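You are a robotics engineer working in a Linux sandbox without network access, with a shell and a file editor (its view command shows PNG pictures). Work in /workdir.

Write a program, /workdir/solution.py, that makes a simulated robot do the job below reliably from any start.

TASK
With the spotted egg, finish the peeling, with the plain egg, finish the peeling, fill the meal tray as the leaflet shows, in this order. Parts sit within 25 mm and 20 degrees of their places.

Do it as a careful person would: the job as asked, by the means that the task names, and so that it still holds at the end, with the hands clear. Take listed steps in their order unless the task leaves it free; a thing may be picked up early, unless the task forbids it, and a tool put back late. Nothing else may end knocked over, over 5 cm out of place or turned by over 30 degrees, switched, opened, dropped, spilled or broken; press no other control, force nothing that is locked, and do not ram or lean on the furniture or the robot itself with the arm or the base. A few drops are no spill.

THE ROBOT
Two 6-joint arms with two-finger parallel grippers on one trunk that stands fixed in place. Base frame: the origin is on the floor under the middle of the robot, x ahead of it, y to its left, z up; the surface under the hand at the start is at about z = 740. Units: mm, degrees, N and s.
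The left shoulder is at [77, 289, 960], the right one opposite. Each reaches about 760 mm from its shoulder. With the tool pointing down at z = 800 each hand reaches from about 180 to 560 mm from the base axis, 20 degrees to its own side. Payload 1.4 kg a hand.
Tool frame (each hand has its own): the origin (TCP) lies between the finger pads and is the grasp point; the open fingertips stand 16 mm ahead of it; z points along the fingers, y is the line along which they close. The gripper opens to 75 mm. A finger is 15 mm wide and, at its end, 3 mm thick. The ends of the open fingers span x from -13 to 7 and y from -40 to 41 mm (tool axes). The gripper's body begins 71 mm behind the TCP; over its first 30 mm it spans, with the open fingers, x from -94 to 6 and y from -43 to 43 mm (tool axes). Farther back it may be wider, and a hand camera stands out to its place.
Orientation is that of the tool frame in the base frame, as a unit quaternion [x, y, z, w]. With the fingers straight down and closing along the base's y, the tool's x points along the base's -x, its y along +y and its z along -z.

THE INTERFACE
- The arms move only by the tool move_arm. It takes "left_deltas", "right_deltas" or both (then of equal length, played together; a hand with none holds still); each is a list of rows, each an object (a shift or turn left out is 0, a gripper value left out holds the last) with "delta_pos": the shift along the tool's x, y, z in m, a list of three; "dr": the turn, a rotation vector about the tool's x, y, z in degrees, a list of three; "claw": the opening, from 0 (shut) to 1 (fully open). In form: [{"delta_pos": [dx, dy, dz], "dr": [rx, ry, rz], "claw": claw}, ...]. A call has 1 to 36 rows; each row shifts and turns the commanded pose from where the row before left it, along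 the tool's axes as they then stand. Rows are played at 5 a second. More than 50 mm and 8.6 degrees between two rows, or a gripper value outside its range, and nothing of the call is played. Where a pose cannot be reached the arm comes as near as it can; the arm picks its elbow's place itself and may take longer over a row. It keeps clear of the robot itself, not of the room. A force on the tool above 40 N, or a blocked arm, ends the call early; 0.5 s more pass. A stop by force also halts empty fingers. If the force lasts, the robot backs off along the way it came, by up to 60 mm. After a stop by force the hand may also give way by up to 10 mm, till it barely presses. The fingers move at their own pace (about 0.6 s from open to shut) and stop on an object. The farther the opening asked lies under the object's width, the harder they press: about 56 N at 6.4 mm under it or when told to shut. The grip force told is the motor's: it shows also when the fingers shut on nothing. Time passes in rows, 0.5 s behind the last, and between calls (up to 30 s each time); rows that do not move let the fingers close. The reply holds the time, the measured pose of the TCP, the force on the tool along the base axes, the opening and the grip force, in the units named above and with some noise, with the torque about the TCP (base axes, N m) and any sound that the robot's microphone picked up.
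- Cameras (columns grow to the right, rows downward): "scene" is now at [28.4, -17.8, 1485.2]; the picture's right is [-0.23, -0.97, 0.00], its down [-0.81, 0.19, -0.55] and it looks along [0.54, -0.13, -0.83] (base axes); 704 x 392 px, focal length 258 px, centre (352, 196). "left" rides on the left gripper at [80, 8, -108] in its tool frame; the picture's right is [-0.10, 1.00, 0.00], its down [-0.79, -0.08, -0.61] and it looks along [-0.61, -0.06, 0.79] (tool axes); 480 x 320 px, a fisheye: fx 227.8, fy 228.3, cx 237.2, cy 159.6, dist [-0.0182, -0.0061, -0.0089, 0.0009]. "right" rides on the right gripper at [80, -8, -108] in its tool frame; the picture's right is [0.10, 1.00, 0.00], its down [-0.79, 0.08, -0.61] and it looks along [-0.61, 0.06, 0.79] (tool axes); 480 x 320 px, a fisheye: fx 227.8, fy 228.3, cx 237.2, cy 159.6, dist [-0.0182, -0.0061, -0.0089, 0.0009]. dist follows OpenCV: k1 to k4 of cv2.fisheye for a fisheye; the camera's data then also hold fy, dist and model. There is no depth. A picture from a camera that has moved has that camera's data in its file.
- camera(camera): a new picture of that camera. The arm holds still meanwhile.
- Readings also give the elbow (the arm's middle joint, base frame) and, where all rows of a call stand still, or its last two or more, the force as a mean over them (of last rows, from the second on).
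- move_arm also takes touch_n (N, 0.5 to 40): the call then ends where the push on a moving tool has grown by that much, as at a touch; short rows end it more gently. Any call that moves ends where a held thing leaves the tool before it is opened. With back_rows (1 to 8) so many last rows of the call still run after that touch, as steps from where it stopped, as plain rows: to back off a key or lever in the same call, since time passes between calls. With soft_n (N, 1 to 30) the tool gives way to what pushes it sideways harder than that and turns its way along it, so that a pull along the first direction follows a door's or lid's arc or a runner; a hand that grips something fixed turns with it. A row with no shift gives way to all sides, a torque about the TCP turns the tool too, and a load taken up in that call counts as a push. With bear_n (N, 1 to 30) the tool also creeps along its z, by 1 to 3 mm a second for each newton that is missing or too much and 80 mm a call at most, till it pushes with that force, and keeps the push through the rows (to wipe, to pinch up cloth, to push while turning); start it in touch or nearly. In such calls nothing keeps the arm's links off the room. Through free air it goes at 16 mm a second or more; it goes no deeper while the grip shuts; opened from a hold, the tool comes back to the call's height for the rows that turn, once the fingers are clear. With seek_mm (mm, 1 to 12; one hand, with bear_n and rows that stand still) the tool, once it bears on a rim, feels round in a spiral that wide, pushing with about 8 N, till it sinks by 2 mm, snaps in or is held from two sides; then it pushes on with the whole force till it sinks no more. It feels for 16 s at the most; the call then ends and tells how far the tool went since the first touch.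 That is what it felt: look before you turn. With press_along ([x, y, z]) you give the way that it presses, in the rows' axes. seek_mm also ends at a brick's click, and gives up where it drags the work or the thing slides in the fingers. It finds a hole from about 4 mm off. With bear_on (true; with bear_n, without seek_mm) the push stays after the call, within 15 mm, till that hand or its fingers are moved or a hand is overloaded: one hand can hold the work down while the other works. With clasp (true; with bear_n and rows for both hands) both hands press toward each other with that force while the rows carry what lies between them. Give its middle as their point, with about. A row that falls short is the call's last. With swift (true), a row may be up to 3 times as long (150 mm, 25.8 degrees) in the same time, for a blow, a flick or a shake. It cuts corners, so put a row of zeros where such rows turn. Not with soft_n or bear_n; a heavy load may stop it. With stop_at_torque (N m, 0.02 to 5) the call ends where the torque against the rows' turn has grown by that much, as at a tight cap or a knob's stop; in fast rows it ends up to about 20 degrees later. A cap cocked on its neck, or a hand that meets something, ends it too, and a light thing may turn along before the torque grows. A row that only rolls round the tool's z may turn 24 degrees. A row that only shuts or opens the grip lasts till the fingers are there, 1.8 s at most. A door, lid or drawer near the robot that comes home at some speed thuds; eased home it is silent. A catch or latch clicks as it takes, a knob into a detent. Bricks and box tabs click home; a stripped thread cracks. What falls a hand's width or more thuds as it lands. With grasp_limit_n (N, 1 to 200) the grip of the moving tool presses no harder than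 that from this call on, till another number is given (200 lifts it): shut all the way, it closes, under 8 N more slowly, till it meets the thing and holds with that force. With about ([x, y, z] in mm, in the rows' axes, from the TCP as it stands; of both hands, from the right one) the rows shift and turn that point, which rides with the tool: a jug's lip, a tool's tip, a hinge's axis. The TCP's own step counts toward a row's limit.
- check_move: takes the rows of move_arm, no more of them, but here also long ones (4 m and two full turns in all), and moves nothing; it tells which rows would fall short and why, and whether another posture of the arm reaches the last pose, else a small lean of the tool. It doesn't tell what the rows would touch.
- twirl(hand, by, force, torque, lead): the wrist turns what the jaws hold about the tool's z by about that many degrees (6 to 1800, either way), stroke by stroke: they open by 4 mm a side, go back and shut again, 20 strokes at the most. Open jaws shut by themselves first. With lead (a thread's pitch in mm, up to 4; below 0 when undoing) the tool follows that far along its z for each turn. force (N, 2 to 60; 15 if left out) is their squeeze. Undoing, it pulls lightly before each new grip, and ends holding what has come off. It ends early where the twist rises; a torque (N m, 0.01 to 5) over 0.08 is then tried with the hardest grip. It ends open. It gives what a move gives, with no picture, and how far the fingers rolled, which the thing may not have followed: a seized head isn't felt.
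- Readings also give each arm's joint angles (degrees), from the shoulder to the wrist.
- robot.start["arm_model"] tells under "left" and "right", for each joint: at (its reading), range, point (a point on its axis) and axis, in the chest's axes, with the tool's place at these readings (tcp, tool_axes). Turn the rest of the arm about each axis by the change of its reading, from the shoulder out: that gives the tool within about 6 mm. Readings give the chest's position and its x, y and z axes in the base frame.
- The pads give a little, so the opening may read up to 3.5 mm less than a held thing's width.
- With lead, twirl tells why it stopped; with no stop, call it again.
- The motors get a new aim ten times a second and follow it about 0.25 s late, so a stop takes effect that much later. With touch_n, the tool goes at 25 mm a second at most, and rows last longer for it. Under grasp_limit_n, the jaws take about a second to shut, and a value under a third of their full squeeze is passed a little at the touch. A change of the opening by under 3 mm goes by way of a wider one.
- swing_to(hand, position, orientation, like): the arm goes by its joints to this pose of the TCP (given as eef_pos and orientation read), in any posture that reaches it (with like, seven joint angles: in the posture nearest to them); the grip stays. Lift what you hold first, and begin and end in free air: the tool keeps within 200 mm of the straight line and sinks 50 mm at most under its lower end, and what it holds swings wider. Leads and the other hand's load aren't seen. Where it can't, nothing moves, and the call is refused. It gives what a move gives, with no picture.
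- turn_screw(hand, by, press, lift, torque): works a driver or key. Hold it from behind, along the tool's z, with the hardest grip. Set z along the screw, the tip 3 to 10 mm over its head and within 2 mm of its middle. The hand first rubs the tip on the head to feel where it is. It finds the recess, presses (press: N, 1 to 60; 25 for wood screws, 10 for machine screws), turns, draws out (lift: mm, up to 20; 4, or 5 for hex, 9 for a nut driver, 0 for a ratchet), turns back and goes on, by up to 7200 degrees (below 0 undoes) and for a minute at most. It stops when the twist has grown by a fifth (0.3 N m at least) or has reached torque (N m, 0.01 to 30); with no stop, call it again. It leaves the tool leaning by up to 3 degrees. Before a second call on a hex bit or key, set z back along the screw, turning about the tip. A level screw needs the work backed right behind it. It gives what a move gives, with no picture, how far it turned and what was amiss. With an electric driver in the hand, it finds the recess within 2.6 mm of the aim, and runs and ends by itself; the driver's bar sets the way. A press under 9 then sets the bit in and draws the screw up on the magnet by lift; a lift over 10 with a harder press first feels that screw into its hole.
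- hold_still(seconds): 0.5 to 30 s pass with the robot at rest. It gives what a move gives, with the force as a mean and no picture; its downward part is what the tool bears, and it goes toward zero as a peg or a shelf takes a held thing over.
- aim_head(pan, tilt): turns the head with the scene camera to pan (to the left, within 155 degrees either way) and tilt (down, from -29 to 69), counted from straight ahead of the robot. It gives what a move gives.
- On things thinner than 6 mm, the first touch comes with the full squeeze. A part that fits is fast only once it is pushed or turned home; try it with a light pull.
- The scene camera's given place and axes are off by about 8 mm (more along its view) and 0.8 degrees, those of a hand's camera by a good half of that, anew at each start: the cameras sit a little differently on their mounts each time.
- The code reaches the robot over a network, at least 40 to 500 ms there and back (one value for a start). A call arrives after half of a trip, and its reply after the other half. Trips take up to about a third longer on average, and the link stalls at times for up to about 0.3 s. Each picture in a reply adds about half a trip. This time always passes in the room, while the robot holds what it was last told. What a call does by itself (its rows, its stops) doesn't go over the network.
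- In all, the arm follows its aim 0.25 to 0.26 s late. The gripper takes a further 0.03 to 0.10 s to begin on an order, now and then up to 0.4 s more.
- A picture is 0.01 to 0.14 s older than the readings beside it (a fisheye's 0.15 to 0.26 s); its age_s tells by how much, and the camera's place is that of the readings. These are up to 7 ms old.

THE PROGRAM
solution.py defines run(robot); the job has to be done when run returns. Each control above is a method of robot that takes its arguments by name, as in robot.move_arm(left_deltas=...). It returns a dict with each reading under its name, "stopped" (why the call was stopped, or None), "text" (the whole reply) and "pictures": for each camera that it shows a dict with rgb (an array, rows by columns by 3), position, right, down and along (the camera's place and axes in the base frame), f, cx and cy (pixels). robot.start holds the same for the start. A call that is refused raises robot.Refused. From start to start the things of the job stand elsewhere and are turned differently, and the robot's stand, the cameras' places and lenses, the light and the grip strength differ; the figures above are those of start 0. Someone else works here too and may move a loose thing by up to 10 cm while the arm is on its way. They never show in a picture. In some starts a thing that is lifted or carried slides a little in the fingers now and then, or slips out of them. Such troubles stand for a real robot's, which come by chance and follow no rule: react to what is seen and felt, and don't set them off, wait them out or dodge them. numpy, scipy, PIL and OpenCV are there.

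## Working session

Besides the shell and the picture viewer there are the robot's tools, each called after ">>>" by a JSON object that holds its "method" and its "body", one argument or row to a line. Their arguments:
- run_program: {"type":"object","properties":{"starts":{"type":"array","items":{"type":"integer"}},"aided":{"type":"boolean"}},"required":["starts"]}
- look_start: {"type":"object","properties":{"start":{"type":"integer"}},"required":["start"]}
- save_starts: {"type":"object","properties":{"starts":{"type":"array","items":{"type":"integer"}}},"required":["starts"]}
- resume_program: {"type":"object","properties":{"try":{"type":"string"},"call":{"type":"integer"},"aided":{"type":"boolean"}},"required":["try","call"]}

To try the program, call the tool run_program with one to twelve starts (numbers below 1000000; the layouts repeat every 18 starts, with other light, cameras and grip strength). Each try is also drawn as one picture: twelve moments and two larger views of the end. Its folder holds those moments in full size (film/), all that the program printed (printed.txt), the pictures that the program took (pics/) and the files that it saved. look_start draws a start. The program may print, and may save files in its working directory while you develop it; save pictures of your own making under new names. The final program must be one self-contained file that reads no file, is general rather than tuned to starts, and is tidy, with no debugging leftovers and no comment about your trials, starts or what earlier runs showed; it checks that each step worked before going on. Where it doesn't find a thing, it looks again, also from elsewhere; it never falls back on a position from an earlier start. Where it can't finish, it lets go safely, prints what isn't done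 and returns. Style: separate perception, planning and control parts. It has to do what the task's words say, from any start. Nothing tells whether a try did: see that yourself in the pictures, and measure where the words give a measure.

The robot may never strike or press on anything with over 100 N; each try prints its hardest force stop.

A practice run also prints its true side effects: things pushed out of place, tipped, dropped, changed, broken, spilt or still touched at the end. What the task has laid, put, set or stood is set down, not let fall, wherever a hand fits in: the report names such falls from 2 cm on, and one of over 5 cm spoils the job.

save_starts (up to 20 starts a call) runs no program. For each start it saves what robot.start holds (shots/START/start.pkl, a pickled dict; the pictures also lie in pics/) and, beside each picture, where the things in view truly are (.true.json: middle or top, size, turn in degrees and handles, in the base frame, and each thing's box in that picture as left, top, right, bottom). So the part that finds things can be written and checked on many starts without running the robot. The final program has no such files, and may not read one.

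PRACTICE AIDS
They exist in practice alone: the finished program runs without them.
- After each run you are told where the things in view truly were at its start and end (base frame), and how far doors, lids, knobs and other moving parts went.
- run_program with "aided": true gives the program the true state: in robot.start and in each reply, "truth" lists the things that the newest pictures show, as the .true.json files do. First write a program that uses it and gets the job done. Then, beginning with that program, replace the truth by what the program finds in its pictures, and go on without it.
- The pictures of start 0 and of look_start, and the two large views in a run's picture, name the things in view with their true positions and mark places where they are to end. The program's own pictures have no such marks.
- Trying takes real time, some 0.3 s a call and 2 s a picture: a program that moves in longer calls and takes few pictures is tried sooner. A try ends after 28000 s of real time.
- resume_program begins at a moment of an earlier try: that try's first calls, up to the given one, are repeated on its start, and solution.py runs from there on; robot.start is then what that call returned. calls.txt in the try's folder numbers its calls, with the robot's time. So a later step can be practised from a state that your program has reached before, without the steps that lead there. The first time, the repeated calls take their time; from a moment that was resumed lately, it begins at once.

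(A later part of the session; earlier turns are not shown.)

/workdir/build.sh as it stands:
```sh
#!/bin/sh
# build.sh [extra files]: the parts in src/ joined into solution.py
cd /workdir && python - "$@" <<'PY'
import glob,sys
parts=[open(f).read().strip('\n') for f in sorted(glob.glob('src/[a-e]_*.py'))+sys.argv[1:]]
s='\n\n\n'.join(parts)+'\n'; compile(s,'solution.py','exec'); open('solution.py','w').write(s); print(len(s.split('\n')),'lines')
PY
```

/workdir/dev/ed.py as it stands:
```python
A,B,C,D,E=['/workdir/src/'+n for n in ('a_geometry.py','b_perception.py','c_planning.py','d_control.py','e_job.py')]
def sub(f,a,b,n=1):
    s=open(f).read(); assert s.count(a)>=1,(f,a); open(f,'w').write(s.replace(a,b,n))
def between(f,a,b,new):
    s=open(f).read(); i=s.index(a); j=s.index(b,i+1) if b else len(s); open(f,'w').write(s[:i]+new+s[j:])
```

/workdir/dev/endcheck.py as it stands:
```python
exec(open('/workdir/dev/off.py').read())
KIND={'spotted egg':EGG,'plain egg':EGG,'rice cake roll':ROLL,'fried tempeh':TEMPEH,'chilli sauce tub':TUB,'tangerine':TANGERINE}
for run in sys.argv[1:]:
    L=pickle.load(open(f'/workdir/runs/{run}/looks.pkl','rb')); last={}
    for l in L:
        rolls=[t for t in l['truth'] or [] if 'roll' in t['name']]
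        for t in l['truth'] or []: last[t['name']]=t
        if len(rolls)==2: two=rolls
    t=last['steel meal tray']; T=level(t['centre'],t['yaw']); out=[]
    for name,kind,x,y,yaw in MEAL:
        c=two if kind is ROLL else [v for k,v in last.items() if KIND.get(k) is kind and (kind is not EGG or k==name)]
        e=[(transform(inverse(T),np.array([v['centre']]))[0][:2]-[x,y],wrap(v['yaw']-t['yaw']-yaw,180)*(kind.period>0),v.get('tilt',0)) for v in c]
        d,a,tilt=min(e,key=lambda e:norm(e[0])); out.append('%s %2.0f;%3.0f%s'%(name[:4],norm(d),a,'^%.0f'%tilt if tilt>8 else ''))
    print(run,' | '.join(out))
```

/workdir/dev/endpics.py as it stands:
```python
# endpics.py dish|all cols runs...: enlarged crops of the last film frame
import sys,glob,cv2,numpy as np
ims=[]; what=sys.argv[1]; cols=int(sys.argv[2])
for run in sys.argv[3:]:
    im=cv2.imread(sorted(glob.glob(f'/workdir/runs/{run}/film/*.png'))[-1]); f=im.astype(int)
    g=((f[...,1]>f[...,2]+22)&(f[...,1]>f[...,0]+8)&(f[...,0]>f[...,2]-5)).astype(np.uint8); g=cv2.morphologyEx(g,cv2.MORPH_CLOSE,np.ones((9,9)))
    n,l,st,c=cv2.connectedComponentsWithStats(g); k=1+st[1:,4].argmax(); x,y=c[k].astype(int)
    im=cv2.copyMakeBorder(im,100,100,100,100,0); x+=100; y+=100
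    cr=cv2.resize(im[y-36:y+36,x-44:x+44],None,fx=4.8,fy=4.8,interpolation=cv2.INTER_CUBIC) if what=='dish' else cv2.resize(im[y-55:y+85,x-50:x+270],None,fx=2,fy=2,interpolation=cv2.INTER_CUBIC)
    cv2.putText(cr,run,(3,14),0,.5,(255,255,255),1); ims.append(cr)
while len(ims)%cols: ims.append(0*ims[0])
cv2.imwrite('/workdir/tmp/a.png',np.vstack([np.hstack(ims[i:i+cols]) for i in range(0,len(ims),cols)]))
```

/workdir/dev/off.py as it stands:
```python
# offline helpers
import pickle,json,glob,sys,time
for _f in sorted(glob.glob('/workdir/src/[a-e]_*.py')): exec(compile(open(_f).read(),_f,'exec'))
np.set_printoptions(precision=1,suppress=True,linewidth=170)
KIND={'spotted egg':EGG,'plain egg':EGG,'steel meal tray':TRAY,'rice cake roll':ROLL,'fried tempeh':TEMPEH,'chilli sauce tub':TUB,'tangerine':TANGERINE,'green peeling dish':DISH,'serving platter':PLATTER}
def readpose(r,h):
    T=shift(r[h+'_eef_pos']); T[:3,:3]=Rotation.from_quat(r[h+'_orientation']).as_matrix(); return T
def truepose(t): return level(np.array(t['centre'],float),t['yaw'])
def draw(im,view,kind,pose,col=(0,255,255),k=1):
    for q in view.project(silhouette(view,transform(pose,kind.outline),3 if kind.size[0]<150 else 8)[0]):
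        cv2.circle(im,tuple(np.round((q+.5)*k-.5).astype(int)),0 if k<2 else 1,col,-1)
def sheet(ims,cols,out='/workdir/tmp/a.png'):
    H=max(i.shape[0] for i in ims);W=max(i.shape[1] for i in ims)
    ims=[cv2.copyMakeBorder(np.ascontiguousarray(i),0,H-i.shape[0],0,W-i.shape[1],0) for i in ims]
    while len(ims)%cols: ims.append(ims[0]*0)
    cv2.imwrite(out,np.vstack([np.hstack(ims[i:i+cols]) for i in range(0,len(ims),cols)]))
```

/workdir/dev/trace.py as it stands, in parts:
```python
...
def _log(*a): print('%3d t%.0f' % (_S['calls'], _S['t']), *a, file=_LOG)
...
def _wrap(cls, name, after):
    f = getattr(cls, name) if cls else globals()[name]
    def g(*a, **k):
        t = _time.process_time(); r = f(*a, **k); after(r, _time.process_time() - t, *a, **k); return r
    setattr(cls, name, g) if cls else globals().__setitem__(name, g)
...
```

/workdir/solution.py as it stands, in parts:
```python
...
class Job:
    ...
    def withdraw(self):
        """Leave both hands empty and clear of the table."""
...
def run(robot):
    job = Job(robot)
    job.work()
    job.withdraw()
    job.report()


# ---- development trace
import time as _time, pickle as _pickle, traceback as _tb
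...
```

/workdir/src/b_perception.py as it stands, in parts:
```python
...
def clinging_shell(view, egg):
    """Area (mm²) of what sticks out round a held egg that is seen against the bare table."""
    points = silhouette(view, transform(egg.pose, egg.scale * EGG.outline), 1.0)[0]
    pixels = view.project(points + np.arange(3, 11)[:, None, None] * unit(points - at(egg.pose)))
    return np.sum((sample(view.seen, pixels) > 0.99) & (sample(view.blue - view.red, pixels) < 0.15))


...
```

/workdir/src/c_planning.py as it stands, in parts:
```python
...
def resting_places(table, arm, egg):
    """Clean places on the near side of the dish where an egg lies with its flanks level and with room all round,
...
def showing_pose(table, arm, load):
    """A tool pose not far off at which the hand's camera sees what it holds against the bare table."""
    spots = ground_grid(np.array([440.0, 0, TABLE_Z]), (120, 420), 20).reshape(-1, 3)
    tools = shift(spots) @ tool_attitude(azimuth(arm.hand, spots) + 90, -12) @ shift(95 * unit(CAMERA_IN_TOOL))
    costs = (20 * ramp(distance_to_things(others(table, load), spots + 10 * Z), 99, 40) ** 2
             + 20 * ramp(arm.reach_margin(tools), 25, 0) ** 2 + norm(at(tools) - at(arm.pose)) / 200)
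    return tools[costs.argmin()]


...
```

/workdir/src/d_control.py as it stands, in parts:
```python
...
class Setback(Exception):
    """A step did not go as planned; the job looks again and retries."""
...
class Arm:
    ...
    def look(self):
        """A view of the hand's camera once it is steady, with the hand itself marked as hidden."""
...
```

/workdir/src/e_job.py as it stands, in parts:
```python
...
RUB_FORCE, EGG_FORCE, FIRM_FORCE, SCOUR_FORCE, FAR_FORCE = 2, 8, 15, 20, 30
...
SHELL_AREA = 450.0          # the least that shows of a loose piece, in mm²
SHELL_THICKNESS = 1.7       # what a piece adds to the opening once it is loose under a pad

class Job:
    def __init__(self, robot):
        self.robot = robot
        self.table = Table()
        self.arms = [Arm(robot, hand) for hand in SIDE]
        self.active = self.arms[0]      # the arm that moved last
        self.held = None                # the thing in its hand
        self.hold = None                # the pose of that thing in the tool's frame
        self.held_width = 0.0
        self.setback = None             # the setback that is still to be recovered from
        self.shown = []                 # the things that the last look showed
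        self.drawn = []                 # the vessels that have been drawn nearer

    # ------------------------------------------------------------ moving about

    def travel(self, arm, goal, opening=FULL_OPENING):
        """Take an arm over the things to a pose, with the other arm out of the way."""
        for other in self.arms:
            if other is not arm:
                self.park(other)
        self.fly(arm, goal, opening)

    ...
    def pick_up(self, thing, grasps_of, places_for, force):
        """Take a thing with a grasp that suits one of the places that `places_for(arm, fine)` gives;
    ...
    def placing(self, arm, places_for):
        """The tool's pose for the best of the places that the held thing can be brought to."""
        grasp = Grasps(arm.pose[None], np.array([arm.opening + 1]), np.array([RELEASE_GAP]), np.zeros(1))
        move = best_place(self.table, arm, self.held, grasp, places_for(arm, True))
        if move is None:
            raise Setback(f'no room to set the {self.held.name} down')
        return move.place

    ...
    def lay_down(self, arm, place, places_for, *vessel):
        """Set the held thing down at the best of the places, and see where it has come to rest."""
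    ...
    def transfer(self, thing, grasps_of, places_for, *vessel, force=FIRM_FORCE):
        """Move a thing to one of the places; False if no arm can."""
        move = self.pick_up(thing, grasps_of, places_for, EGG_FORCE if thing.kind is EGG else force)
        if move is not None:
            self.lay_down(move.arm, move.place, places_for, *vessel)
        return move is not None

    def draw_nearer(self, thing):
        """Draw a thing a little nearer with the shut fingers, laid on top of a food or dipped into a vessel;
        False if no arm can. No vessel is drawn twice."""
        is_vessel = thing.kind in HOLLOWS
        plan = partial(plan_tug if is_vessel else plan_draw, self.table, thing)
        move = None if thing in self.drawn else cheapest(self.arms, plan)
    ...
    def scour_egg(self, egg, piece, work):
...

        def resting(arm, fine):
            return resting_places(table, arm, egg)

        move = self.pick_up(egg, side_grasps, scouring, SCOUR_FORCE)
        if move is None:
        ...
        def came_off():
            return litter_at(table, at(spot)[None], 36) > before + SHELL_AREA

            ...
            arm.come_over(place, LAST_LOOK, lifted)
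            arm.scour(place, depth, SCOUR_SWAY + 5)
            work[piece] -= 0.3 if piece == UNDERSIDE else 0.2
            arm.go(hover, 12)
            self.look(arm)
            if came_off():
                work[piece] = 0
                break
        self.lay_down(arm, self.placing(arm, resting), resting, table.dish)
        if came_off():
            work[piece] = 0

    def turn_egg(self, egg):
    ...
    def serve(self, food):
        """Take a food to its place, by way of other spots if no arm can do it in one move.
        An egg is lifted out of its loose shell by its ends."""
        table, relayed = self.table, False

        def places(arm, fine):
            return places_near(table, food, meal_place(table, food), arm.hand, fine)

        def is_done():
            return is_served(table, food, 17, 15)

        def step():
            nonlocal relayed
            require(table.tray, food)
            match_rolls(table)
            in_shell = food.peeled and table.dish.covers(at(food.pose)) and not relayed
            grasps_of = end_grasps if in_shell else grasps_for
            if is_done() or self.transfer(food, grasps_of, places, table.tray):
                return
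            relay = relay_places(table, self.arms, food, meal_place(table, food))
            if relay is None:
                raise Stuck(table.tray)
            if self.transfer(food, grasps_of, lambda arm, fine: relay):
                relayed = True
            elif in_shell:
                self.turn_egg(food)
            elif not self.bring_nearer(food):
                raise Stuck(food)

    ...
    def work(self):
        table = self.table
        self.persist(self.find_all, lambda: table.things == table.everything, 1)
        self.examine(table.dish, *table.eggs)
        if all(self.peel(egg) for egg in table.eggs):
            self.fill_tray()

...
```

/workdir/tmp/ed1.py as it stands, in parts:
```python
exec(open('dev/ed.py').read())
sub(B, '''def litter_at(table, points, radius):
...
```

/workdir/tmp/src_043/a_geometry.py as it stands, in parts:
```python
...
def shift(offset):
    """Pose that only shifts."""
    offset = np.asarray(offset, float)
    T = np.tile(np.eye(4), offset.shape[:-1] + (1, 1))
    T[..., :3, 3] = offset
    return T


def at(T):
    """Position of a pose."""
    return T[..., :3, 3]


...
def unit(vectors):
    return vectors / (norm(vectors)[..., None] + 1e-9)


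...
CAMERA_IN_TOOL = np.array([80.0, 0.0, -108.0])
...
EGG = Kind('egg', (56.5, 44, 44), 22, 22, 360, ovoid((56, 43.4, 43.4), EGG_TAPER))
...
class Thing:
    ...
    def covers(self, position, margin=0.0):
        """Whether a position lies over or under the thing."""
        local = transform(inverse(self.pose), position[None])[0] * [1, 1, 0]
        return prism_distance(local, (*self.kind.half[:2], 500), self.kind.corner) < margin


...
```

```bash
cd /workdir; grep -n "def side_grasps" -A10 src/c_planning.py;  grep -n "def places_in_dish" -A18 src/c_planning.py; python - <<'EOF'
exec(open('dev/ed.py').read())
sub(E,"""SHELL_THICKNESS = 1.7 ""","""CLINGING_AREA = 40.0        # the least that sticks out of one that is pinched with a held egg
SHELL_THICKNESS = 1.7 """)
sub(E,"""        self.drawn = []                 # the vessels that have been drawn nearer
""","""        self.drawn = []                 # the vessels that have been drawn nearer
        self.returned = []              # an egg for each time that shell came along with it
""")
sub(E,'''        """Move a thing to one of the places; False if no arm can."""
        move = self.pick_up(thing, grasps_of, places_for, EGG_FORCE if thing.kind is EGG else force)
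        if move is not None:
            self.lay_down(move.arm, move.place, places_for, *vessel)
        return move is not None
''','''        """Move a thing to one of the places; False if no arm can."""
        dish = self.table.dish
        among_shell = thing.peeled and dish.covers(at(thing.pose))
        move = self.pick_up(thing, grasps_of, places_for, EGG_FORCE if thing.kind is EGG else force)
        if move is None:
            return False
        if among_shell and not dish.covers(at(move.place)) and self.returned.count(thing) < 3:
            self.check_for_shell(move.arm)
        self.lay_down(move.arm, move.place, places_for, *vessel)
        return True
''')
sub(E,'''        def resting(arm, fine):
            return resting_places(table, arm, egg)

''','')
sub(E,'''        self.lay_down(arm, self.placing(arm, resting), resting, table.dish)
        if came_off():
            work[piece] = 0
''','''        self.put_back(arm)
        if came_off():
            work[piece] = 0

    def put_back(self, arm):
        """Lay the held egg at a clean place in the dish."""
        def resting(arm, fine):
            return resting_places(self.table, arm, self.held)

        self.lay_down(arm, self.placing(arm, resting), resting, self.table.dish)

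    def check_for_shell(self, arm):
        """Look at the held egg against the bare table, and put it back if a loose piece has come along."""
        egg = self.held
        self.travel(arm, showing_pose(self.table, arm, egg))
        if clinging_shell(self.look(arm), egg) > CLINGING_AREA:
            self.returned.append(egg)
            self.put_back(arm)
            raise Setback(f'a piece of shell came along with the {egg.name}')
''')
sub(E,'''        An egg is lifted out of its loose shell by its ends."""''','''        An egg is lifted out of its loose shell by its ends, or by its flanks if that brought a piece along."""''')
sub(E,'''            grasps_of = end_grasps if in_shell else grasps_for
''','''            grasps_of = (end_grasps, side_grasps)[self.returned.count(food) % 2] if in_shell else grasps_for
''')
sub(C,"shift(95 * unit(CAMERA_IN_TOOL))","shift(85 * unit(CAMERA_IN_TOOL))")
EOF
cat dev/trace.py; cat dev/eggserve.py; cat dev/brief.sh
```

```text
554:def side_grasps(egg):
555-    """Grasps across an egg with the camera over its blunt end; best with the pads on its flanks,
556-    where they can't catch another piece."""
557-    closing, lean, tilt, overlap = combinations([90], np.arange(-34, 54, 6), either_way(6, 12, 18, 26), [9, 6])
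558-    tools, widths = tools_at(egg, closing, lean, tilt, overlap)
559-    return with_gaps(tools, widths, np.minimum(off_flanks(egg, tools) / 11, 3) ** 2 + (overlap < 9))
560-
561-
562-def places_in_dish(table, arm, egg, cost_of):
563-    """The cheapest free level poses for an egg in the dish, and their costs.
564-    `cost_of` gets the poses and how far each lies beyond the middle of the dish."""
562:def places_in_dish(table, arm, egg, cost_of):
563-    """The cheapest free level poses for an egg in the dish, and their costs.
564-    `cost_of` gets the poses and how far each lies beyond the middle of the dish."""
565-    outward = unit((at(table.dish.pose) - arm_base(arm.hand)) * [1, 1, 0])
566-    grid = transform(table.dish.pose, ground_grid(np.zeros(3), DISH.half[:2] - 38, 11).reshape(-1, 3))
567-    yaws = yaw_of(egg.pose) + np.arange(-180, 180, 20)
568-    return free_places(table, egg, grid, yaws, lambda poses: (
569-        cost_of(poses, dot(at(poses) - at(table.dish.pose), outward)) + abs(wrap(yaw_of(poses) - yaw_of(egg.pose))) / 90), 150)
570-
571-
572-def resting_places(table, arm, egg):
573-    """Clean places on the near side of the dish where an egg lies with its flanks level and with room all round,
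574-    and from which the hand can tip it onto its blunt end."""
575-    tipping = tool_attitude(90, -28) @ shift(-7 * Z)
576-
577-    def cost_of(poses, beyond):
578-        beside = transform(poses, np.array([[42.0, 0, 0], [-42, 0, 0], [0, 36, 0], [0, -36, 0]]))
579-        room = distance_to_things(others(table, egg), beside + 5 * Z).min(-1)
580-        return (litter_at(table, at(poses), 26) / 25 + litter_at(table, beside, 14).sum(-1) / 100


# ---- development trace
import time as _time, pickle as _pickle, traceback as _tb
np.set_printoptions(precision=1, suppress=True, linewidth=200)
_LOG = open('trace.txt', 'w', buffering=1); _LOOKS = []; _S = {'t': 0, 'truth': None, 'pics': 0, 'calls': 0}
_KIND = {'spotted egg':EGG,'plain egg':EGG,'steel meal tray':TRAY,'rice cake roll':ROLL,'fried tempeh':TEMPEH,'chilli sauce tub':TUB,'tangerine':TANGERINE,'green peeling dish':DISH,'serving platter':PLATTER}
def _log(*a): print('%3d t%.0f' % (_S['calls'], _S['t']), *a, file=_LOG)
def _ang(h, T):
    z, x, y = Rotation.from_matrix((T @ turn(Y, 180))[:3, :3]).as_euler('ZXY', degrees=True)
    return '%s%s(r%d c%d l%d t%d)' % (h[0], np.round(at(T)).astype(int).tolist(), norm((at(T) - arm_base(h))[:2]), wrap(z - azimuth(h, at(T))), -y, x)
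class _Robot:
    def __init__(s, r): s.r = r; s.start = r.start; s.Refused = r.Refused
    def __getattr__(s, n):
        def call(**k):
            _S['calls'] += 1
            r = getattr(s.r, n)(**k); _S['t'] = r.get('t', _S['t'])
            if n == 'camera': _S['truth'] = r.get('truth'); _S['pics'] += 1; _S['picture'] = r['pictures'][k['camera']]
            x = [l for l in r['text'].split('\n') if not l.startswith(('t:', 'left_', 'right_', 'chest', 'head pan', 'left joints', 'right joints', 'stops so far'))]
            if x and n == 'move_arm': _log('   >>', x)
            return r
        return call
def _wrap(cls, name, after):
    f = getattr(cls, name) if cls else globals()[name]
    def g(*a, **k):
        t = _time.process_time(); r = f(*a, **k); after(r, _time.process_time() - t, *a, **k); return r
    setattr(cls, name, g) if cls else globals().__setitem__(name, g)
def _err(th):
    c = [t for t in _S['truth'] or [] if _KIND.get(t['name']) is th.kind and (th.kind is not EGG or t['name'] == th.name)]
    if not c: return '%s%s' % (th.name[:4], np.round(at(th.pose)[:2]).astype(int).tolist())
    t = min(c, key=lambda t: norm(np.subtract(t['centre'], at(th.pose))))
    return '%s(%.0f,%.0f,%.0f;%.0f)' % (th.name[:4], *(at(th.pose) - t['centre']), wrap(yaw_of(th.pose) - t['yaw'], th.kind.period) if th.kind.period else 0) + ('~%.0f' % (np.degrees(np.arccos(np.clip(th.pose[2, :3] @ [0, -.375, .927], -1, 1))) - t['tilt']) if th.kind is EGG else '')
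_look0 = Job.look; _insp0 = inspect; _alook0 = Arm.look; _take0 = Arm._take
def _take(s, r): s.reply = r; _take0(s, r)
Arm._take = _take
_cor0 = Arm.correct
def _cor(s, *a): _S['bias'] = s.bias(s.reading); _cor0(s, *a)
Arm.correct = _cor
def inspect(view, *a):
    r = _insp0(view, *a); _S['seen'] = (view, r[0]); return r
def _look(s, arm, *wanted):
    before = {t.name: t.pose for t in s.table.things}; hold = s.hold; t = _time.process_time(); cal = bool(arm.gaugings); _S['seen'] = None
    try: return _look0(s, arm, *wanted)
    finally:
      if _S['seen']:
        view, shown = _S['seen']; bias = _S['bias']; view = view.moved(arm.pose @ inverse(nudged(arm.reading, bias)))
        _LOOKS.append(dict(picture={k: v for k, v in _S['picture'].items() if k != 'rgb'}, jpg=cv2.imencode('.png', view.rgb[..., ::-1])[1], hand=arm.hand, reading=arm.reading, opening=arm.opening, bias0=bias, bias=arm.bias(arm.reading), cam=view.pose,
            before=before, after={t.name: t.pose for t in s.table.things}, shown=[t.name for t in shown], wanted=[t.name for t in wanted], held=s.held and s.held.name, hold0=hold, hold=s.hold, truth=_S['truth'], leaflet=s.table.leaflet, calibrated=cal, tint=view.tint, litter=s.table.litter.astype(np.uint8)))
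        _log('look#%d' % (len(_LOOKS) - 1), _ang(arm.hand, arm.pose), 'bias', arm.bias(arm.reading)[2:5], 'by', (arm.bias(arm.reading) - bias)[2:5], *map(_err, shown), *['MISSING ' + w.name for w in wanted if w not in shown],
             *(['held', _err(s.held), 'same' if s.hold is hold else step_between(hold, s.hold)] if s.held else []), 'cpu%.1f' % (_time.process_time() - t))
Job.look = _look
_wrap(None, 'cheapest', lambda r, t, *a: _log('plan cpu%.1f' % t, r and r.grasp and '%.1f %s -> %s gap%.0f' % (r.cost, _ang(r.arm.hand, r.grasp.tool), _ang(r.arm.hand, r.place), r.grasp.gap)))
_wrap(None, 'survey', lambda r, t, v, tb, *w: _log('survey cpu%.1f' % t, *map(_err, r), 'leaflet', tb.leaflet is not None and np.r_[at(tb.leaflet)[:2], yaw_of(tb.leaflet)]))
_wrap(None, 'litter_at', lambda r, t, tb, p, rad: rad == 36 and _log('area', r))
_wrap(Arm, 'grip', lambda r, t, s, f: _log('grip', f, _ang(s.hand, s.pose), 'opening', s.opening, 'force', s.reply[s.hand + '_grasp_force']))
_wrap(Arm, 'stroke_down', lambda r, t, s, *a: _log('pressed %.1f' % r, _ang(s.hand, s.pose), 'opening', s.opening))
_sc0 = Arm.scour
def _sc(s, p, *a):
    go = s.go; got = []
    def g(*a): go(*a); d = at(s.pose) - at(p); y = unit(p[:3, 1] * [1, 1, 0]); got.append('%.0f/%.0f/%.0f(%.1f)' % (dot(d, y), dot(d, np.cross(Z, y)), d[2], s.opening))
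    s.go = g
    try: _sc0(s, p, *a)
    finally: del s.go; _log('scoured', _ang(s.hand, s.pose), *got)
Arm.scour = _sc
_dr0 = Arm.draw
def _dr(s, p, *a):
    go = s.go; got = []
    def g(*a): go(*a); got.append(str(at(s.pose) - at(p)))
    s.go = g
    try: _dr0(s, p, *a)
    finally: del s.go; _log('drew', at(a[0]) - at(p), *got[-3:-1])
Arm.draw = _dr
_wrap(Arm, 'rest_on_floor', lambda r, t, s, g, d: _log('rested', _ang(s.hand, s.pose), 'miss', step_between(g, s.pose), 'aim', at(s.aim) - at(s.pose)))
_wrap(Arm, 'come_down', lambda r, t, s, g: _log('down', _ang(s.hand, s.pose), 'miss', step_between(g, s.pose)))
_wrap(Arm, 'scoop', lambda r, t, s, g, *a: _log('scooped', _ang(s.hand, s.pose), 'miss', step_between(g, s.pose), 'aim', at(s.aim) - at(s.pose), s.opening))
for _n in ('rub_flanks', 'scour_egg'): _wrap(Job, _n, lambda r, t, s, e, *w: _log('RUB', e.name, np.array(list(w[-1].values())), 'up', e.pose[2, :3] * 10))
_wrap(Job, 'let_go', lambda r, t, s, a, o, **k: _log('let go %.1f' % o))
_wrap(Job, 'serve', lambda r, t, s, f, *a: _log('SERVED', f.name, f.pose is not None and step_between(meal_place(s.table, f), levelled(f.pose))[[0, 1, 5]]))
_wrap(Job, 'peel', lambda r, t, s, e: _log('PEELED', e.name, r))
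_wrap(Job, 'draw_nearer', lambda r, t, s, e: _log('DRAWN', e.name, r, at(e.pose), yaw_of(e.pose)))
_wrap(None, 'relay_places', lambda r, t, *a: _log('relay cpu%.1f' % t, r and len(r.cost)))
_rec0 = Job.recover
def _rec(s):
    _log('SETBACK', s.setback); _S['n'] = _S.get('n', 0) + 1
    if _S['n'] > 14: raise RuntimeError('too many setbacks')
    return _rec0(s)
Job.recover = _rec
_run0 = run
def run(robot):
    try: _run0(_Robot(robot))
    except Exception: _log(_tb.format_exc()); print(_tb.format_exc()[-500:])
    finally: _log('end pics', _S['pics'], 'cpu %.0f' % _time.process_time()); _pickle.dump(_LOOKS, open('looks.pkl', 'wb'))
_MOV = open('moves.txt', 'w', buffering=1); _play0 = Arm._play
def _play(s, commands, *a, **k):
    try: _play0(s, commands, *a, **k)
    finally: print(_S['calls'], len(commands), _ang(s.hand, s.pose), 'cmd-read', step_between(s.reading, commands[-1]), 'trim', s.trim, 'open', s.opening, 'F', s.reply[s.hand + '_ft_force'], 'j', s.reply.get(s.hand + '_joint angles'), file=_MOV)
Arm._play = _play
exec(open('/workdir/dev/state.py').read().replace("open('/workdir/dev/looks.py').read()","open('/workdir/dev/looks.py').read().split('if __name__')[0]"))
import re,time
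for run in sys.argv[1:]:
    txt=open(f'/workdir/runs/{run}/trace.txt').read(); i=int(re.findall(r'look#(\d+)',txt[txt.index('PEELED plain'):])[1])
    tb,arms=state(run,i); tb.litter=load_looks(run)[i]['litter'].astype(float); out=[]; t0=time.process_time()
    for f in tb.eggs: f.peeled=True
    def transfer(f,g,places_for,tag):
        m=cheapest(arms,lambda a,b:plan_move(tb,a,f,g(f),places_for(a),b))
        if m:
            note_pose(tb,f,m.place@inverse(m.grasp.tool)@f.pose); out.append('%s%s%.0f'%(tag,m.arm.hand[0],m.cost))
            if tag: out[-1]+=str(at(f.pose)[:2].round().astype(int).tolist())+('dish' if tb.dish.covers(at(f.pose)) else '')
        return m
    for f in tb.eggs:
        out.append('|'+f.name[:4]); relayed=False
        for _ in range(4):
            g=end_grasps if tb.dish.covers(at(f.pose)) and not relayed else grasps_for
            if transfer(f,g,lambda a:places_near(tb,f,meal_place(tb,f),a.hand),''): break
            relay=relay_places(tb,arms,f,meal_place(tb,f))
            if relay is None: out.append('NORELAY'); break
            if transfer(f,g,lambda a:relay,'R'): relayed=True
            elif not transfer(f,grasps_for,lambda a:resting_places(tb,a,f),'T'): out.append('STUCK'); break
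        else: out.append('ENDLESS')
    print(run,int(run.split('t')[-1])%18,*out,'cpu%.0f'%(time.process_time()-t0),flush=True)
#!/bin/sh
# brief.sh RUN : the outline of a trace
grep -E "SETBACK|SERVED|PEELED|DRAWN|end pics|Traceback|Error|>>" runs/$1/trace.txt | sed 's/is not where it was expected/lost/; s/the commanded pose.*//' | cut -c1-130 | awk '{k=$3$4$5$6$7; if(k==p){n++} else {if(n)print "   (+" n " more)"; n=0; print}; p=k} END{if(n)print "   (+" n " more)"}'
```

```bash
cd /workdir; cat > dev/logcling.py <<'EOF'
_wrap(None, 'clinging_shell', lambda r, t, v, e: _log('CLING', e.name, r, 'look', len(_LOOKS) - 1))
EOF
cat > dev/forcecling.py <<'EOF'
_cl0 = clinging_shell; _cln = []
def clinging_shell(v, e):
    r = _cl0(v, e); _cln.append(e.name)
    return 100 if _cln.count(e.name) == 1 else r
EOF
sed -i 's/SETBACK|SERVED/SETBACK|CLING|SERVED/' dev/brief.sh
./build.sh dev/trace.py dev/logcling.py dev/forcecling.py
```

```text
2735 lines
```

>>> {"method": "run_program", "body": {
  "starts": [14,15,16,17,0,1],
  "aided": true
}}

```text
start 14: the program ran to its end; ended at 1074 s after 594 calls; force stops 0; side effects: none; picture: runs/052_start14/film.png
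truly, at the start (base frame, mm): spotted egg middle [540.0, 220.0, 765.0], turned -16.0 degrees; plain egg middle [535.0, 138.0, 765.0], turned 9.0 degrees; steel meal tray middle [483.0, -99.0, 753.0], turned -84.0 degrees; rice cake roll middle [602.0, -375.0, 762.0], turned -90.0 degrees; fried tempeh middle [343.0, -325.0, 749.0], turned 175.0 degrees; chilli sauce tub middle [259.0, -341.0, 754.0], turned -94.0 degrees; tangerine middle [457.0, -355.0, 767.0], turned -90.0 degrees; green peeling dish middle [540.0, 180.0, 755.0], turned -90.0 degrees; serving platter middle [565.0, -375.0, 747.0], turned -90.0 degrees
truly, at the end (base frame, mm): spotted egg middle [529.0, 2.0, 765.0], turned 9.0 degrees; plain egg middle [535.0, -53.0, 765.0], turned 4.0 degrees; steel meal tray middle [483.0, -99.0, 753.0], turned -84.0 degrees; rice cake roll middle [411.0, -53.0, 762.0], turned -79.0 degrees; rice cake roll middle [456.0, -49.0, 762.0], turned -81.0 degrees; fried tempeh middle [446.0, -179.0, 753.0], turned 97.0 degrees; chilli sauce tub middle [544.0, -114.0, 758.0], turned 93.0 degrees; tangerine middle [552.0, -185.0, 767.0], turned 170.0 degrees; serving platter middle [565.0, -375.0, 747.0], turned -90.0 degrees
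Setback: a piece of shell came along with the spotted egg
Setback: a piece of shell came along with the plain egg
Both eggs are peeled and the tray is filled.

start 15: the program ran to its end; ended at 1112 s after 612 calls; force stops 0; side effects: none; picture: runs/052_start15/film.png
truly, at the start (base frame, mm): spotted egg middle [540.0, 320.0, 765.0], turned -16.0 degrees; plain egg middle [535.0, 238.0, 765.0], turned 9.0 degrees; steel meal tray middle [528.0, 5.0, 753.0], turned -87.0 degrees; rice cake roll middle [688.0, -301.0, 762.0], turned -82.0 degrees; rice cake roll middle [610.0, -277.0, 762.0], turned -89.0 degrees; fried tempeh middle [285.0, -150.0, 749.0], turned -179.0 degrees; chilli sauce tub middle [461.0, -345.0, 758.0], turned 83.0 degrees; tangerine middle [464.0, -259.0, 767.0], turned -89.0 degrees; serving platter middle [573.0, -278.0, 747.0], turned -89.0 degrees; green peeling dish middle [540.0, 280.0, 755.0], turned -90.0 degrees
truly, at the end (base frame, mm): spotted egg middle [579.0, 109.0, 765.0], turned 3.0 degrees; plain egg middle [575.0, 54.0, 766.0], turned -3.0 degrees; steel meal tray middle [527.0, 4.0, 753.0], turned -87.0 degrees; rice cake roll middle [453.0, 57.0, 762.0], turned 97.0 degrees; rice cake roll middle [501.0, 54.0, 762.0], turned 102.0 degrees; fried tempeh middle [485.0, -76.0, 753.0], turned 93.0 degrees; chilli sauce tub middle [582.0, -13.0, 758.0], turned 73.0 degrees; tangerine middle [585.0, -90.0, 767.0], turned 8.0 degrees; green peeling dish middle [544.0, 284.0, 755.0], turned -90.0 degrees
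Setback: a piece of shell came along with the spotted egg
Setback: a piece of shell came along with the plain egg
Both eggs are peeled and the tray is filled.

start 16: the program ran to its end; ended at 1136 s after 694 calls; force stops 0; side effects: none; picture: runs/052_start16/film.png
truly, at the start (base frame, mm): spotted egg middle [540.0, 220.0, 765.0], turned -16.0 degrees; plain egg middle [535.0, 138.0, 765.0], turned 9.0 degrees; steel meal tray middle [432.0, -98.0, 753.0], turned -155.0 degrees; rice cake roll middle [670.0, -375.0, 762.0], turned -90.0 degrees; rice cake roll middle [565.0, -328.0, 762.0], turned -50.0 degrees; fried tempeh middle [625.0, -506.0, 749.0], turned 179.0 degrees; chilli sauce tub middle [684.0, -177.0, 754.0], turned -87.0 degrees; tangerine middle [457.0, -355.0, 767.0], turned -90.0 degrees; green peeling dish middle [540.0, 180.0, 755.0], turned -90.0 degrees; serving platter middle [565.0, -375.0, 747.0], turned -90.0 degrees
truly, at the end (base frame, mm): spotted egg middle [537.0, -118.0, 765.0], turned -56.0 degrees; plain egg middle [493.0, -132.0, 766.0], turned -73.0 degrees; steel meal tray middle [432.0, -98.0, 753.0], turned -155.0 degrees; rice cake roll middle [451.0, -7.0, 762.0], turned 25.0 degrees; rice cake roll middle [469.0, -53.0, 762.0], turned 24.0 degrees; fried tempeh middle [339.0, -89.0, 753.0], turned -154.0 degrees; chilli sauce tub middle [437.0, -157.0, 758.0], turned -78.0 degrees; tangerine middle [366.0, -189.0, 767.0], turned -81.0 degrees; serving platter middle [565.0, -374.0, 747.0], turned -90.0 degrees
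Setback: a piece of shell came along with the spotted egg
Setback: the left arm stopped: stopped in row 2 (left hand): the held thing left the tool; the commanded pose is now the measured one
Setback: a piece of shell came along with the plain egg
Setback: the tempeh was not between the fingers
Both eggs are peeled and the tray is filled.

start 17: the program ran to its end; ended at 1212 s after 697 calls; force stops 0; side effects: none; picture: runs/052_start17/film.png
truly, at the start (base frame, mm): spotted egg middle [540.0, 270.0, 765.0], turned -16.0 degrees; plain egg middle [535.0, 188.0, 765.0], turned 9.0 degrees; steel meal tray middle [538.0, -50.0, 753.0], turned -94.0 degrees; rice cake roll middle [514.0, -480.0, 758.0], turned -177.0 degrees; rice cake roll middle [708.0, -41.0, 758.0], turned 82.0 degrees; fried tempeh middle [567.0, -274.0, 753.0], turned -171.0 degrees; chilli sauce tub middle [300.0, -237.0, 754.0], turned -7.0 degrees; tangerine middle [457.0, -305.0, 767.0], turned -90.0 degrees; green peeling dish middle [540.0, 230.0, 755.0], turned -90.0 degrees; serving platter middle [565.0, -325.0, 747.0], turned -90.0 degrees
truly, at the end (base frame, mm): spotted egg middle [594.0, 50.0, 766.0], turned -13.0 degrees; plain egg middle [571.0, -11.0, 765.0], turned -15.0 degrees; steel meal tray middle [516.0, -48.0, 753.0], turned -96.0 degrees; rice cake roll middle [501.0, 9.0, 762.0], turned -95.0 degrees; rice cake roll middle [453.0, 15.0, 762.0], turned 84.0 degrees; fried tempeh middle [460.0, -123.0, 753.0], turned -94.0 degrees; chilli sauce tub middle [569.0, -79.0, 758.0], turned 111.0 degrees; tangerine middle [558.0, -153.0, 767.0], turned 9.0 degrees; serving platter middle [565.0, -325.0, 747.0], turned -90.0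 degrees; green peeling dish middle [535.0, 237.0, 755.0], turned -91.0 degrees
Setback: a piece of shell came along with the spotted egg
Setback: a piece of shell came along with the plain egg
Both eggs are peeled and the tray is filled.

start 0: the program ran to its end; ended at 1019 s after 606 calls; force stops 0; side effects: none; picture: runs/052_start0/film.png
truly, at the start (base frame, mm): spotted egg middle [540.0, 220.0, 765.0], turned -16.0 degrees; plain egg middle [535.0, 138.0, 765.0], turned 9.0 degrees; steel meal tray middle [449.0, -105.0, 753.0], turned 2.0 degrees; rice cake roll middle [680.0, -426.0, 762.0], turned -93.0 degrees; rice cake roll middle [612.0, -422.0, 762.0], turned -93.0 degrees; fried tempeh middle [542.0, -378.0, 753.0], turned -88.0 degrees; chilli sauce tub middle [338.0, -320.0, 754.0], turned 16.0 degrees; tangerine middle [468.0, -394.0, 767.0], turned -93.0 degrees; green peeling dish middle [540.0, 180.0, 755.0], turned -90.0 degrees; serving platter middle [575.0, -420.0, 747.0], turned -93.0 degrees
truly, at the end (base frame, mm): spotted egg middle [352.0, -53.0, 766.0], turned 79.0 degrees; plain egg middle [401.0, -57.0, 766.0], turned 95.0 degrees; steel meal tray middle [449.0, -105.0, 753.0], turned 2.0 degrees; rice cake roll middle [397.0, -178.0, 762.0], turned -178.0 degrees; rice cake roll middle [395.0, -130.0, 762.0], turned -177.0 degrees; fried tempeh middle [526.0, -147.0, 753.0], turned 1.0 degrees; chilli sauce tub middle [467.0, -50.0, 758.0], turned 111.0 degrees; tangerine middle [541.0, -46.0, 767.0], turned -44.0 degrees; serving platter middle [591.0, -424.0, 747.0], turned -93.0 degrees
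Setback: a piece of shell came along with the spotted egg
Setback: a piece of shell came along with the plain egg
Both eggs are peeled and the tray is filled.

start 1: the program ran to its end; ended at 960 s after 510 calls; force stops 0; side effects: none; picture: runs/052_start1/film.png
truly, at the start (base frame, mm): spotted egg middle [540.0, 270.0, 765.0], turned -16.0 degrees; plain egg middle [535.0, 188.0, 765.0], turned 9.0 degrees; steel meal tray middle [435.0, -86.0, 753.0], turned -4.0 degrees; rice cake roll middle [569.0, -483.0, 758.0], turned 22.0 degrees; rice cake roll middle [672.0, -114.0, 758.0], turned 29.0 degrees; fried tempeh middle [586.0, -329.0, 753.0], turned -96.0 degrees; chilli sauce tub middle [525.0, -377.0, 758.0], turned -90.0 degrees; tangerine middle [457.0, -305.0, 767.0], turned -90.0 degrees; green peeling dish middle [540.0, 230.0, 755.0], turned -90.0 degrees; serving platter middle [565.0, -325.0, 747.0], turned -90.0 degrees
truly, at the end (base frame, mm): spotted egg middle [334.0, -21.0, 766.0], turned 81.0 degrees; plain egg middle [385.0, -30.0, 766.0], turned 78.0 degrees; steel meal tray middle [435.0, -87.0, 753.0], turned -5.0 degrees; rice cake roll middle [379.0, -102.0, 762.0], turned -9.0 degrees; rice cake roll middle [372.0, -148.0, 762.0], turned -5.0 degrees; fried tempeh middle [509.0, -136.0, 753.0], turned 176.0 degrees; chilli sauce tub middle [462.0, -31.0, 758.0], turned -35.0 degrees; tangerine middle [535.0, -33.0, 767.0], turned -19.0 degrees; serving platter middle [565.0, -325.0, 747.0], turned -90.0 degrees; green peeling dish middle [544.0, 227.0, 755.0], turned -89.0 degrees
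Setback: a piece of shell came along with the spotted egg
Setback: a piece of shell came along with the plain egg
Both eggs are peeled and the tray is filled.
```

```bash
cd /workdir; for s in 14 15 16 17 0 1; do echo "== $s"; grep -E "CLING" runs/052_start$s/trace.txt; done; python dev/endcheck.py 052_start14 052_start15 052_start16 052_start17 052_start0 052_start1; python dev/endpics.py dish 3 052_start14 052_start15 052_start16 052_start17 052_start0 052_start1
```

```text
== 14
271 t423 CLING spotted egg 0 look 37
300 t473 CLING spotted egg 0 look 42
328 t519 CLING plain egg 0 look 47
362 t592 CLING plain egg 0 look 53
== 15
317 t509 CLING spotted egg 0 look 44
353 t571 CLING spotted egg 0 look 50
382 t623 CLING plain egg 0 look 56
415 t679 CLING plain egg 0 look 62
== 16
332 t484 CLING spotted egg 0 look 46
368 t556 CLING spotted egg 0 look 53
449 t703 CLING plain egg 0 look 65
484 t795 CLING plain egg 0 look 71
== 17
270 t407 CLING spotted egg 0 look 36
300 t484 CLING spotted egg 0 look 42
356 t592 CLING plain egg 0 look 52
417 t716 CLING plain egg 0 look 63
== 0
270 t409 CLING spotted egg 0 look 36
304 t480 CLING spotted egg 0 look 42
357 t556 CLING plain egg 10 look 51
391 t623 CLING plain egg 0 look 57
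== 1
264 t469 CLING spotted egg 0 look 36
296 t529 CLING spotted egg 0 look 42
321 t581 CLING plain egg 0 look 47
352 t641 CLING plain egg 0 look 52
052_start14 spot  2;  3 | plai  9; -2 | firs  2;  3 | seco  2;  5 | temp  3;  1 | tub  4; -0 | tang  5;  0
052_start15 spot  4;  0 | plai  5; -6^13 | firs  3;  9 | seco  3;  4^36 | temp  1;  0 | tub  3; -0 | tang  3; -0
052_start16 spot 13;  9^52 | plai  8; -8^39 | firs  3; -1 | seco  6;  0^36 | temp  2;  1 | tub  2;  0 | tang  3;  0
052_start17 spot 14; -7^13 | plai  8; -9^26 | firs  2;  1 | seco  2;  0^36 | temp  3;  2 | tub  3;  0 | tang  5; -0
052_start0 spot  3;-13^13 | plai  7;  3^13 | firs  1;  1 | seco  2;  0^36 | temp  3; -1 | tub  3; -0 | tang  2; -0
052_start1 spot  8; -4^11 | plai  7; -7^13 | firs  3; -4 | seco  4;  0 | temp  3;  1 | tub  2; -0 | tang  7; -0
```

View /workdir/tmp/a.png

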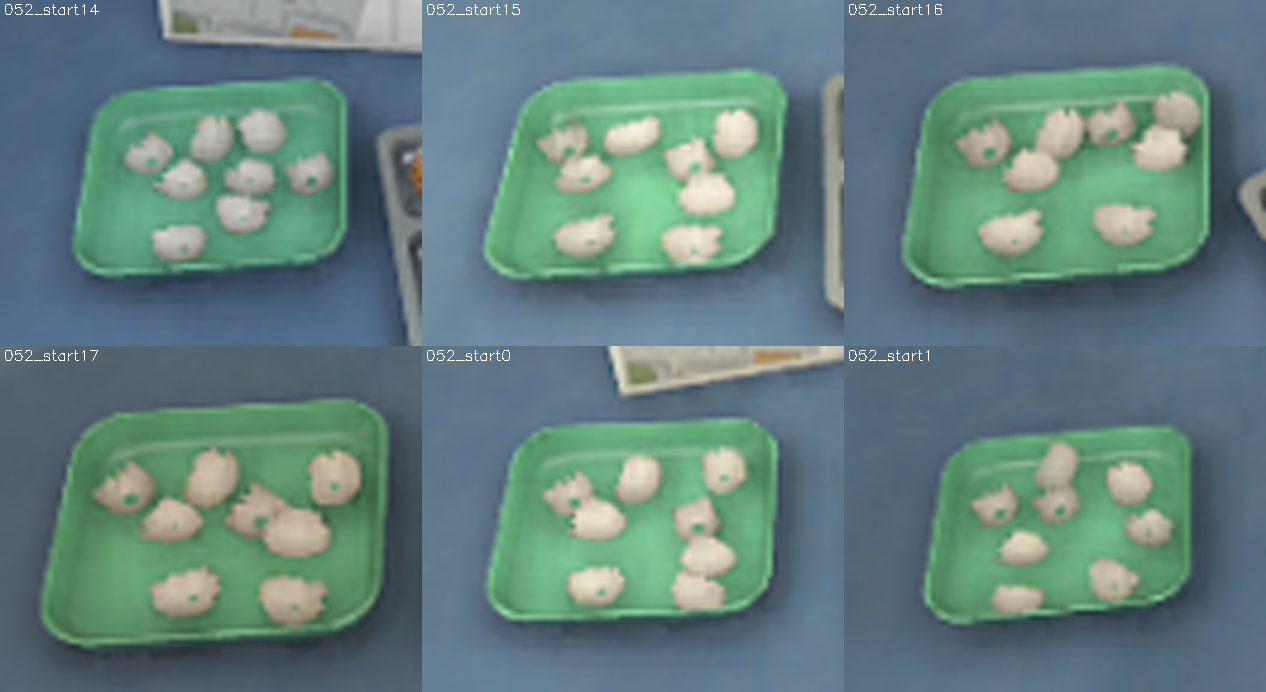

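```bash
cd /workdir; grep -n "Refused" src/*.py; python - <<'EOF'
exec(open('dev/ed.py').read())
sub(E,'''    job.work()
    job.withdraw()
''','''    try:
        job.work()
    except Exception as error:
        print('The work was broken off:', repr(error))
    job.withdraw()
''')
EOF
./build.sh; cp -r src tmp/src_052; cp solution.py tmp/solution_052.py; awk 'length>130' solution.py | wc -l; grep -n "open(\|pickle\|truth" solution.py; python -c "
import ast,re,collections
s=open('solution.py').read()
names=[n.name for n in ast.walk(ast.parse(s)) if isinstance(n,(ast.FunctionDef,ast.ClassDef))]+re.findall(r'^([A-Z_]+)\b',s,re.M)
c=collections.Counter(re.findall(r'\w+',s)); print([n for n in names if c[n]<2])"
```

```text
src/d_control.py:116:            except self.robot.Refused as refusal:
2632 lines
0
2605:        def lower_and_open():
['__getitem__', '__add__']
```

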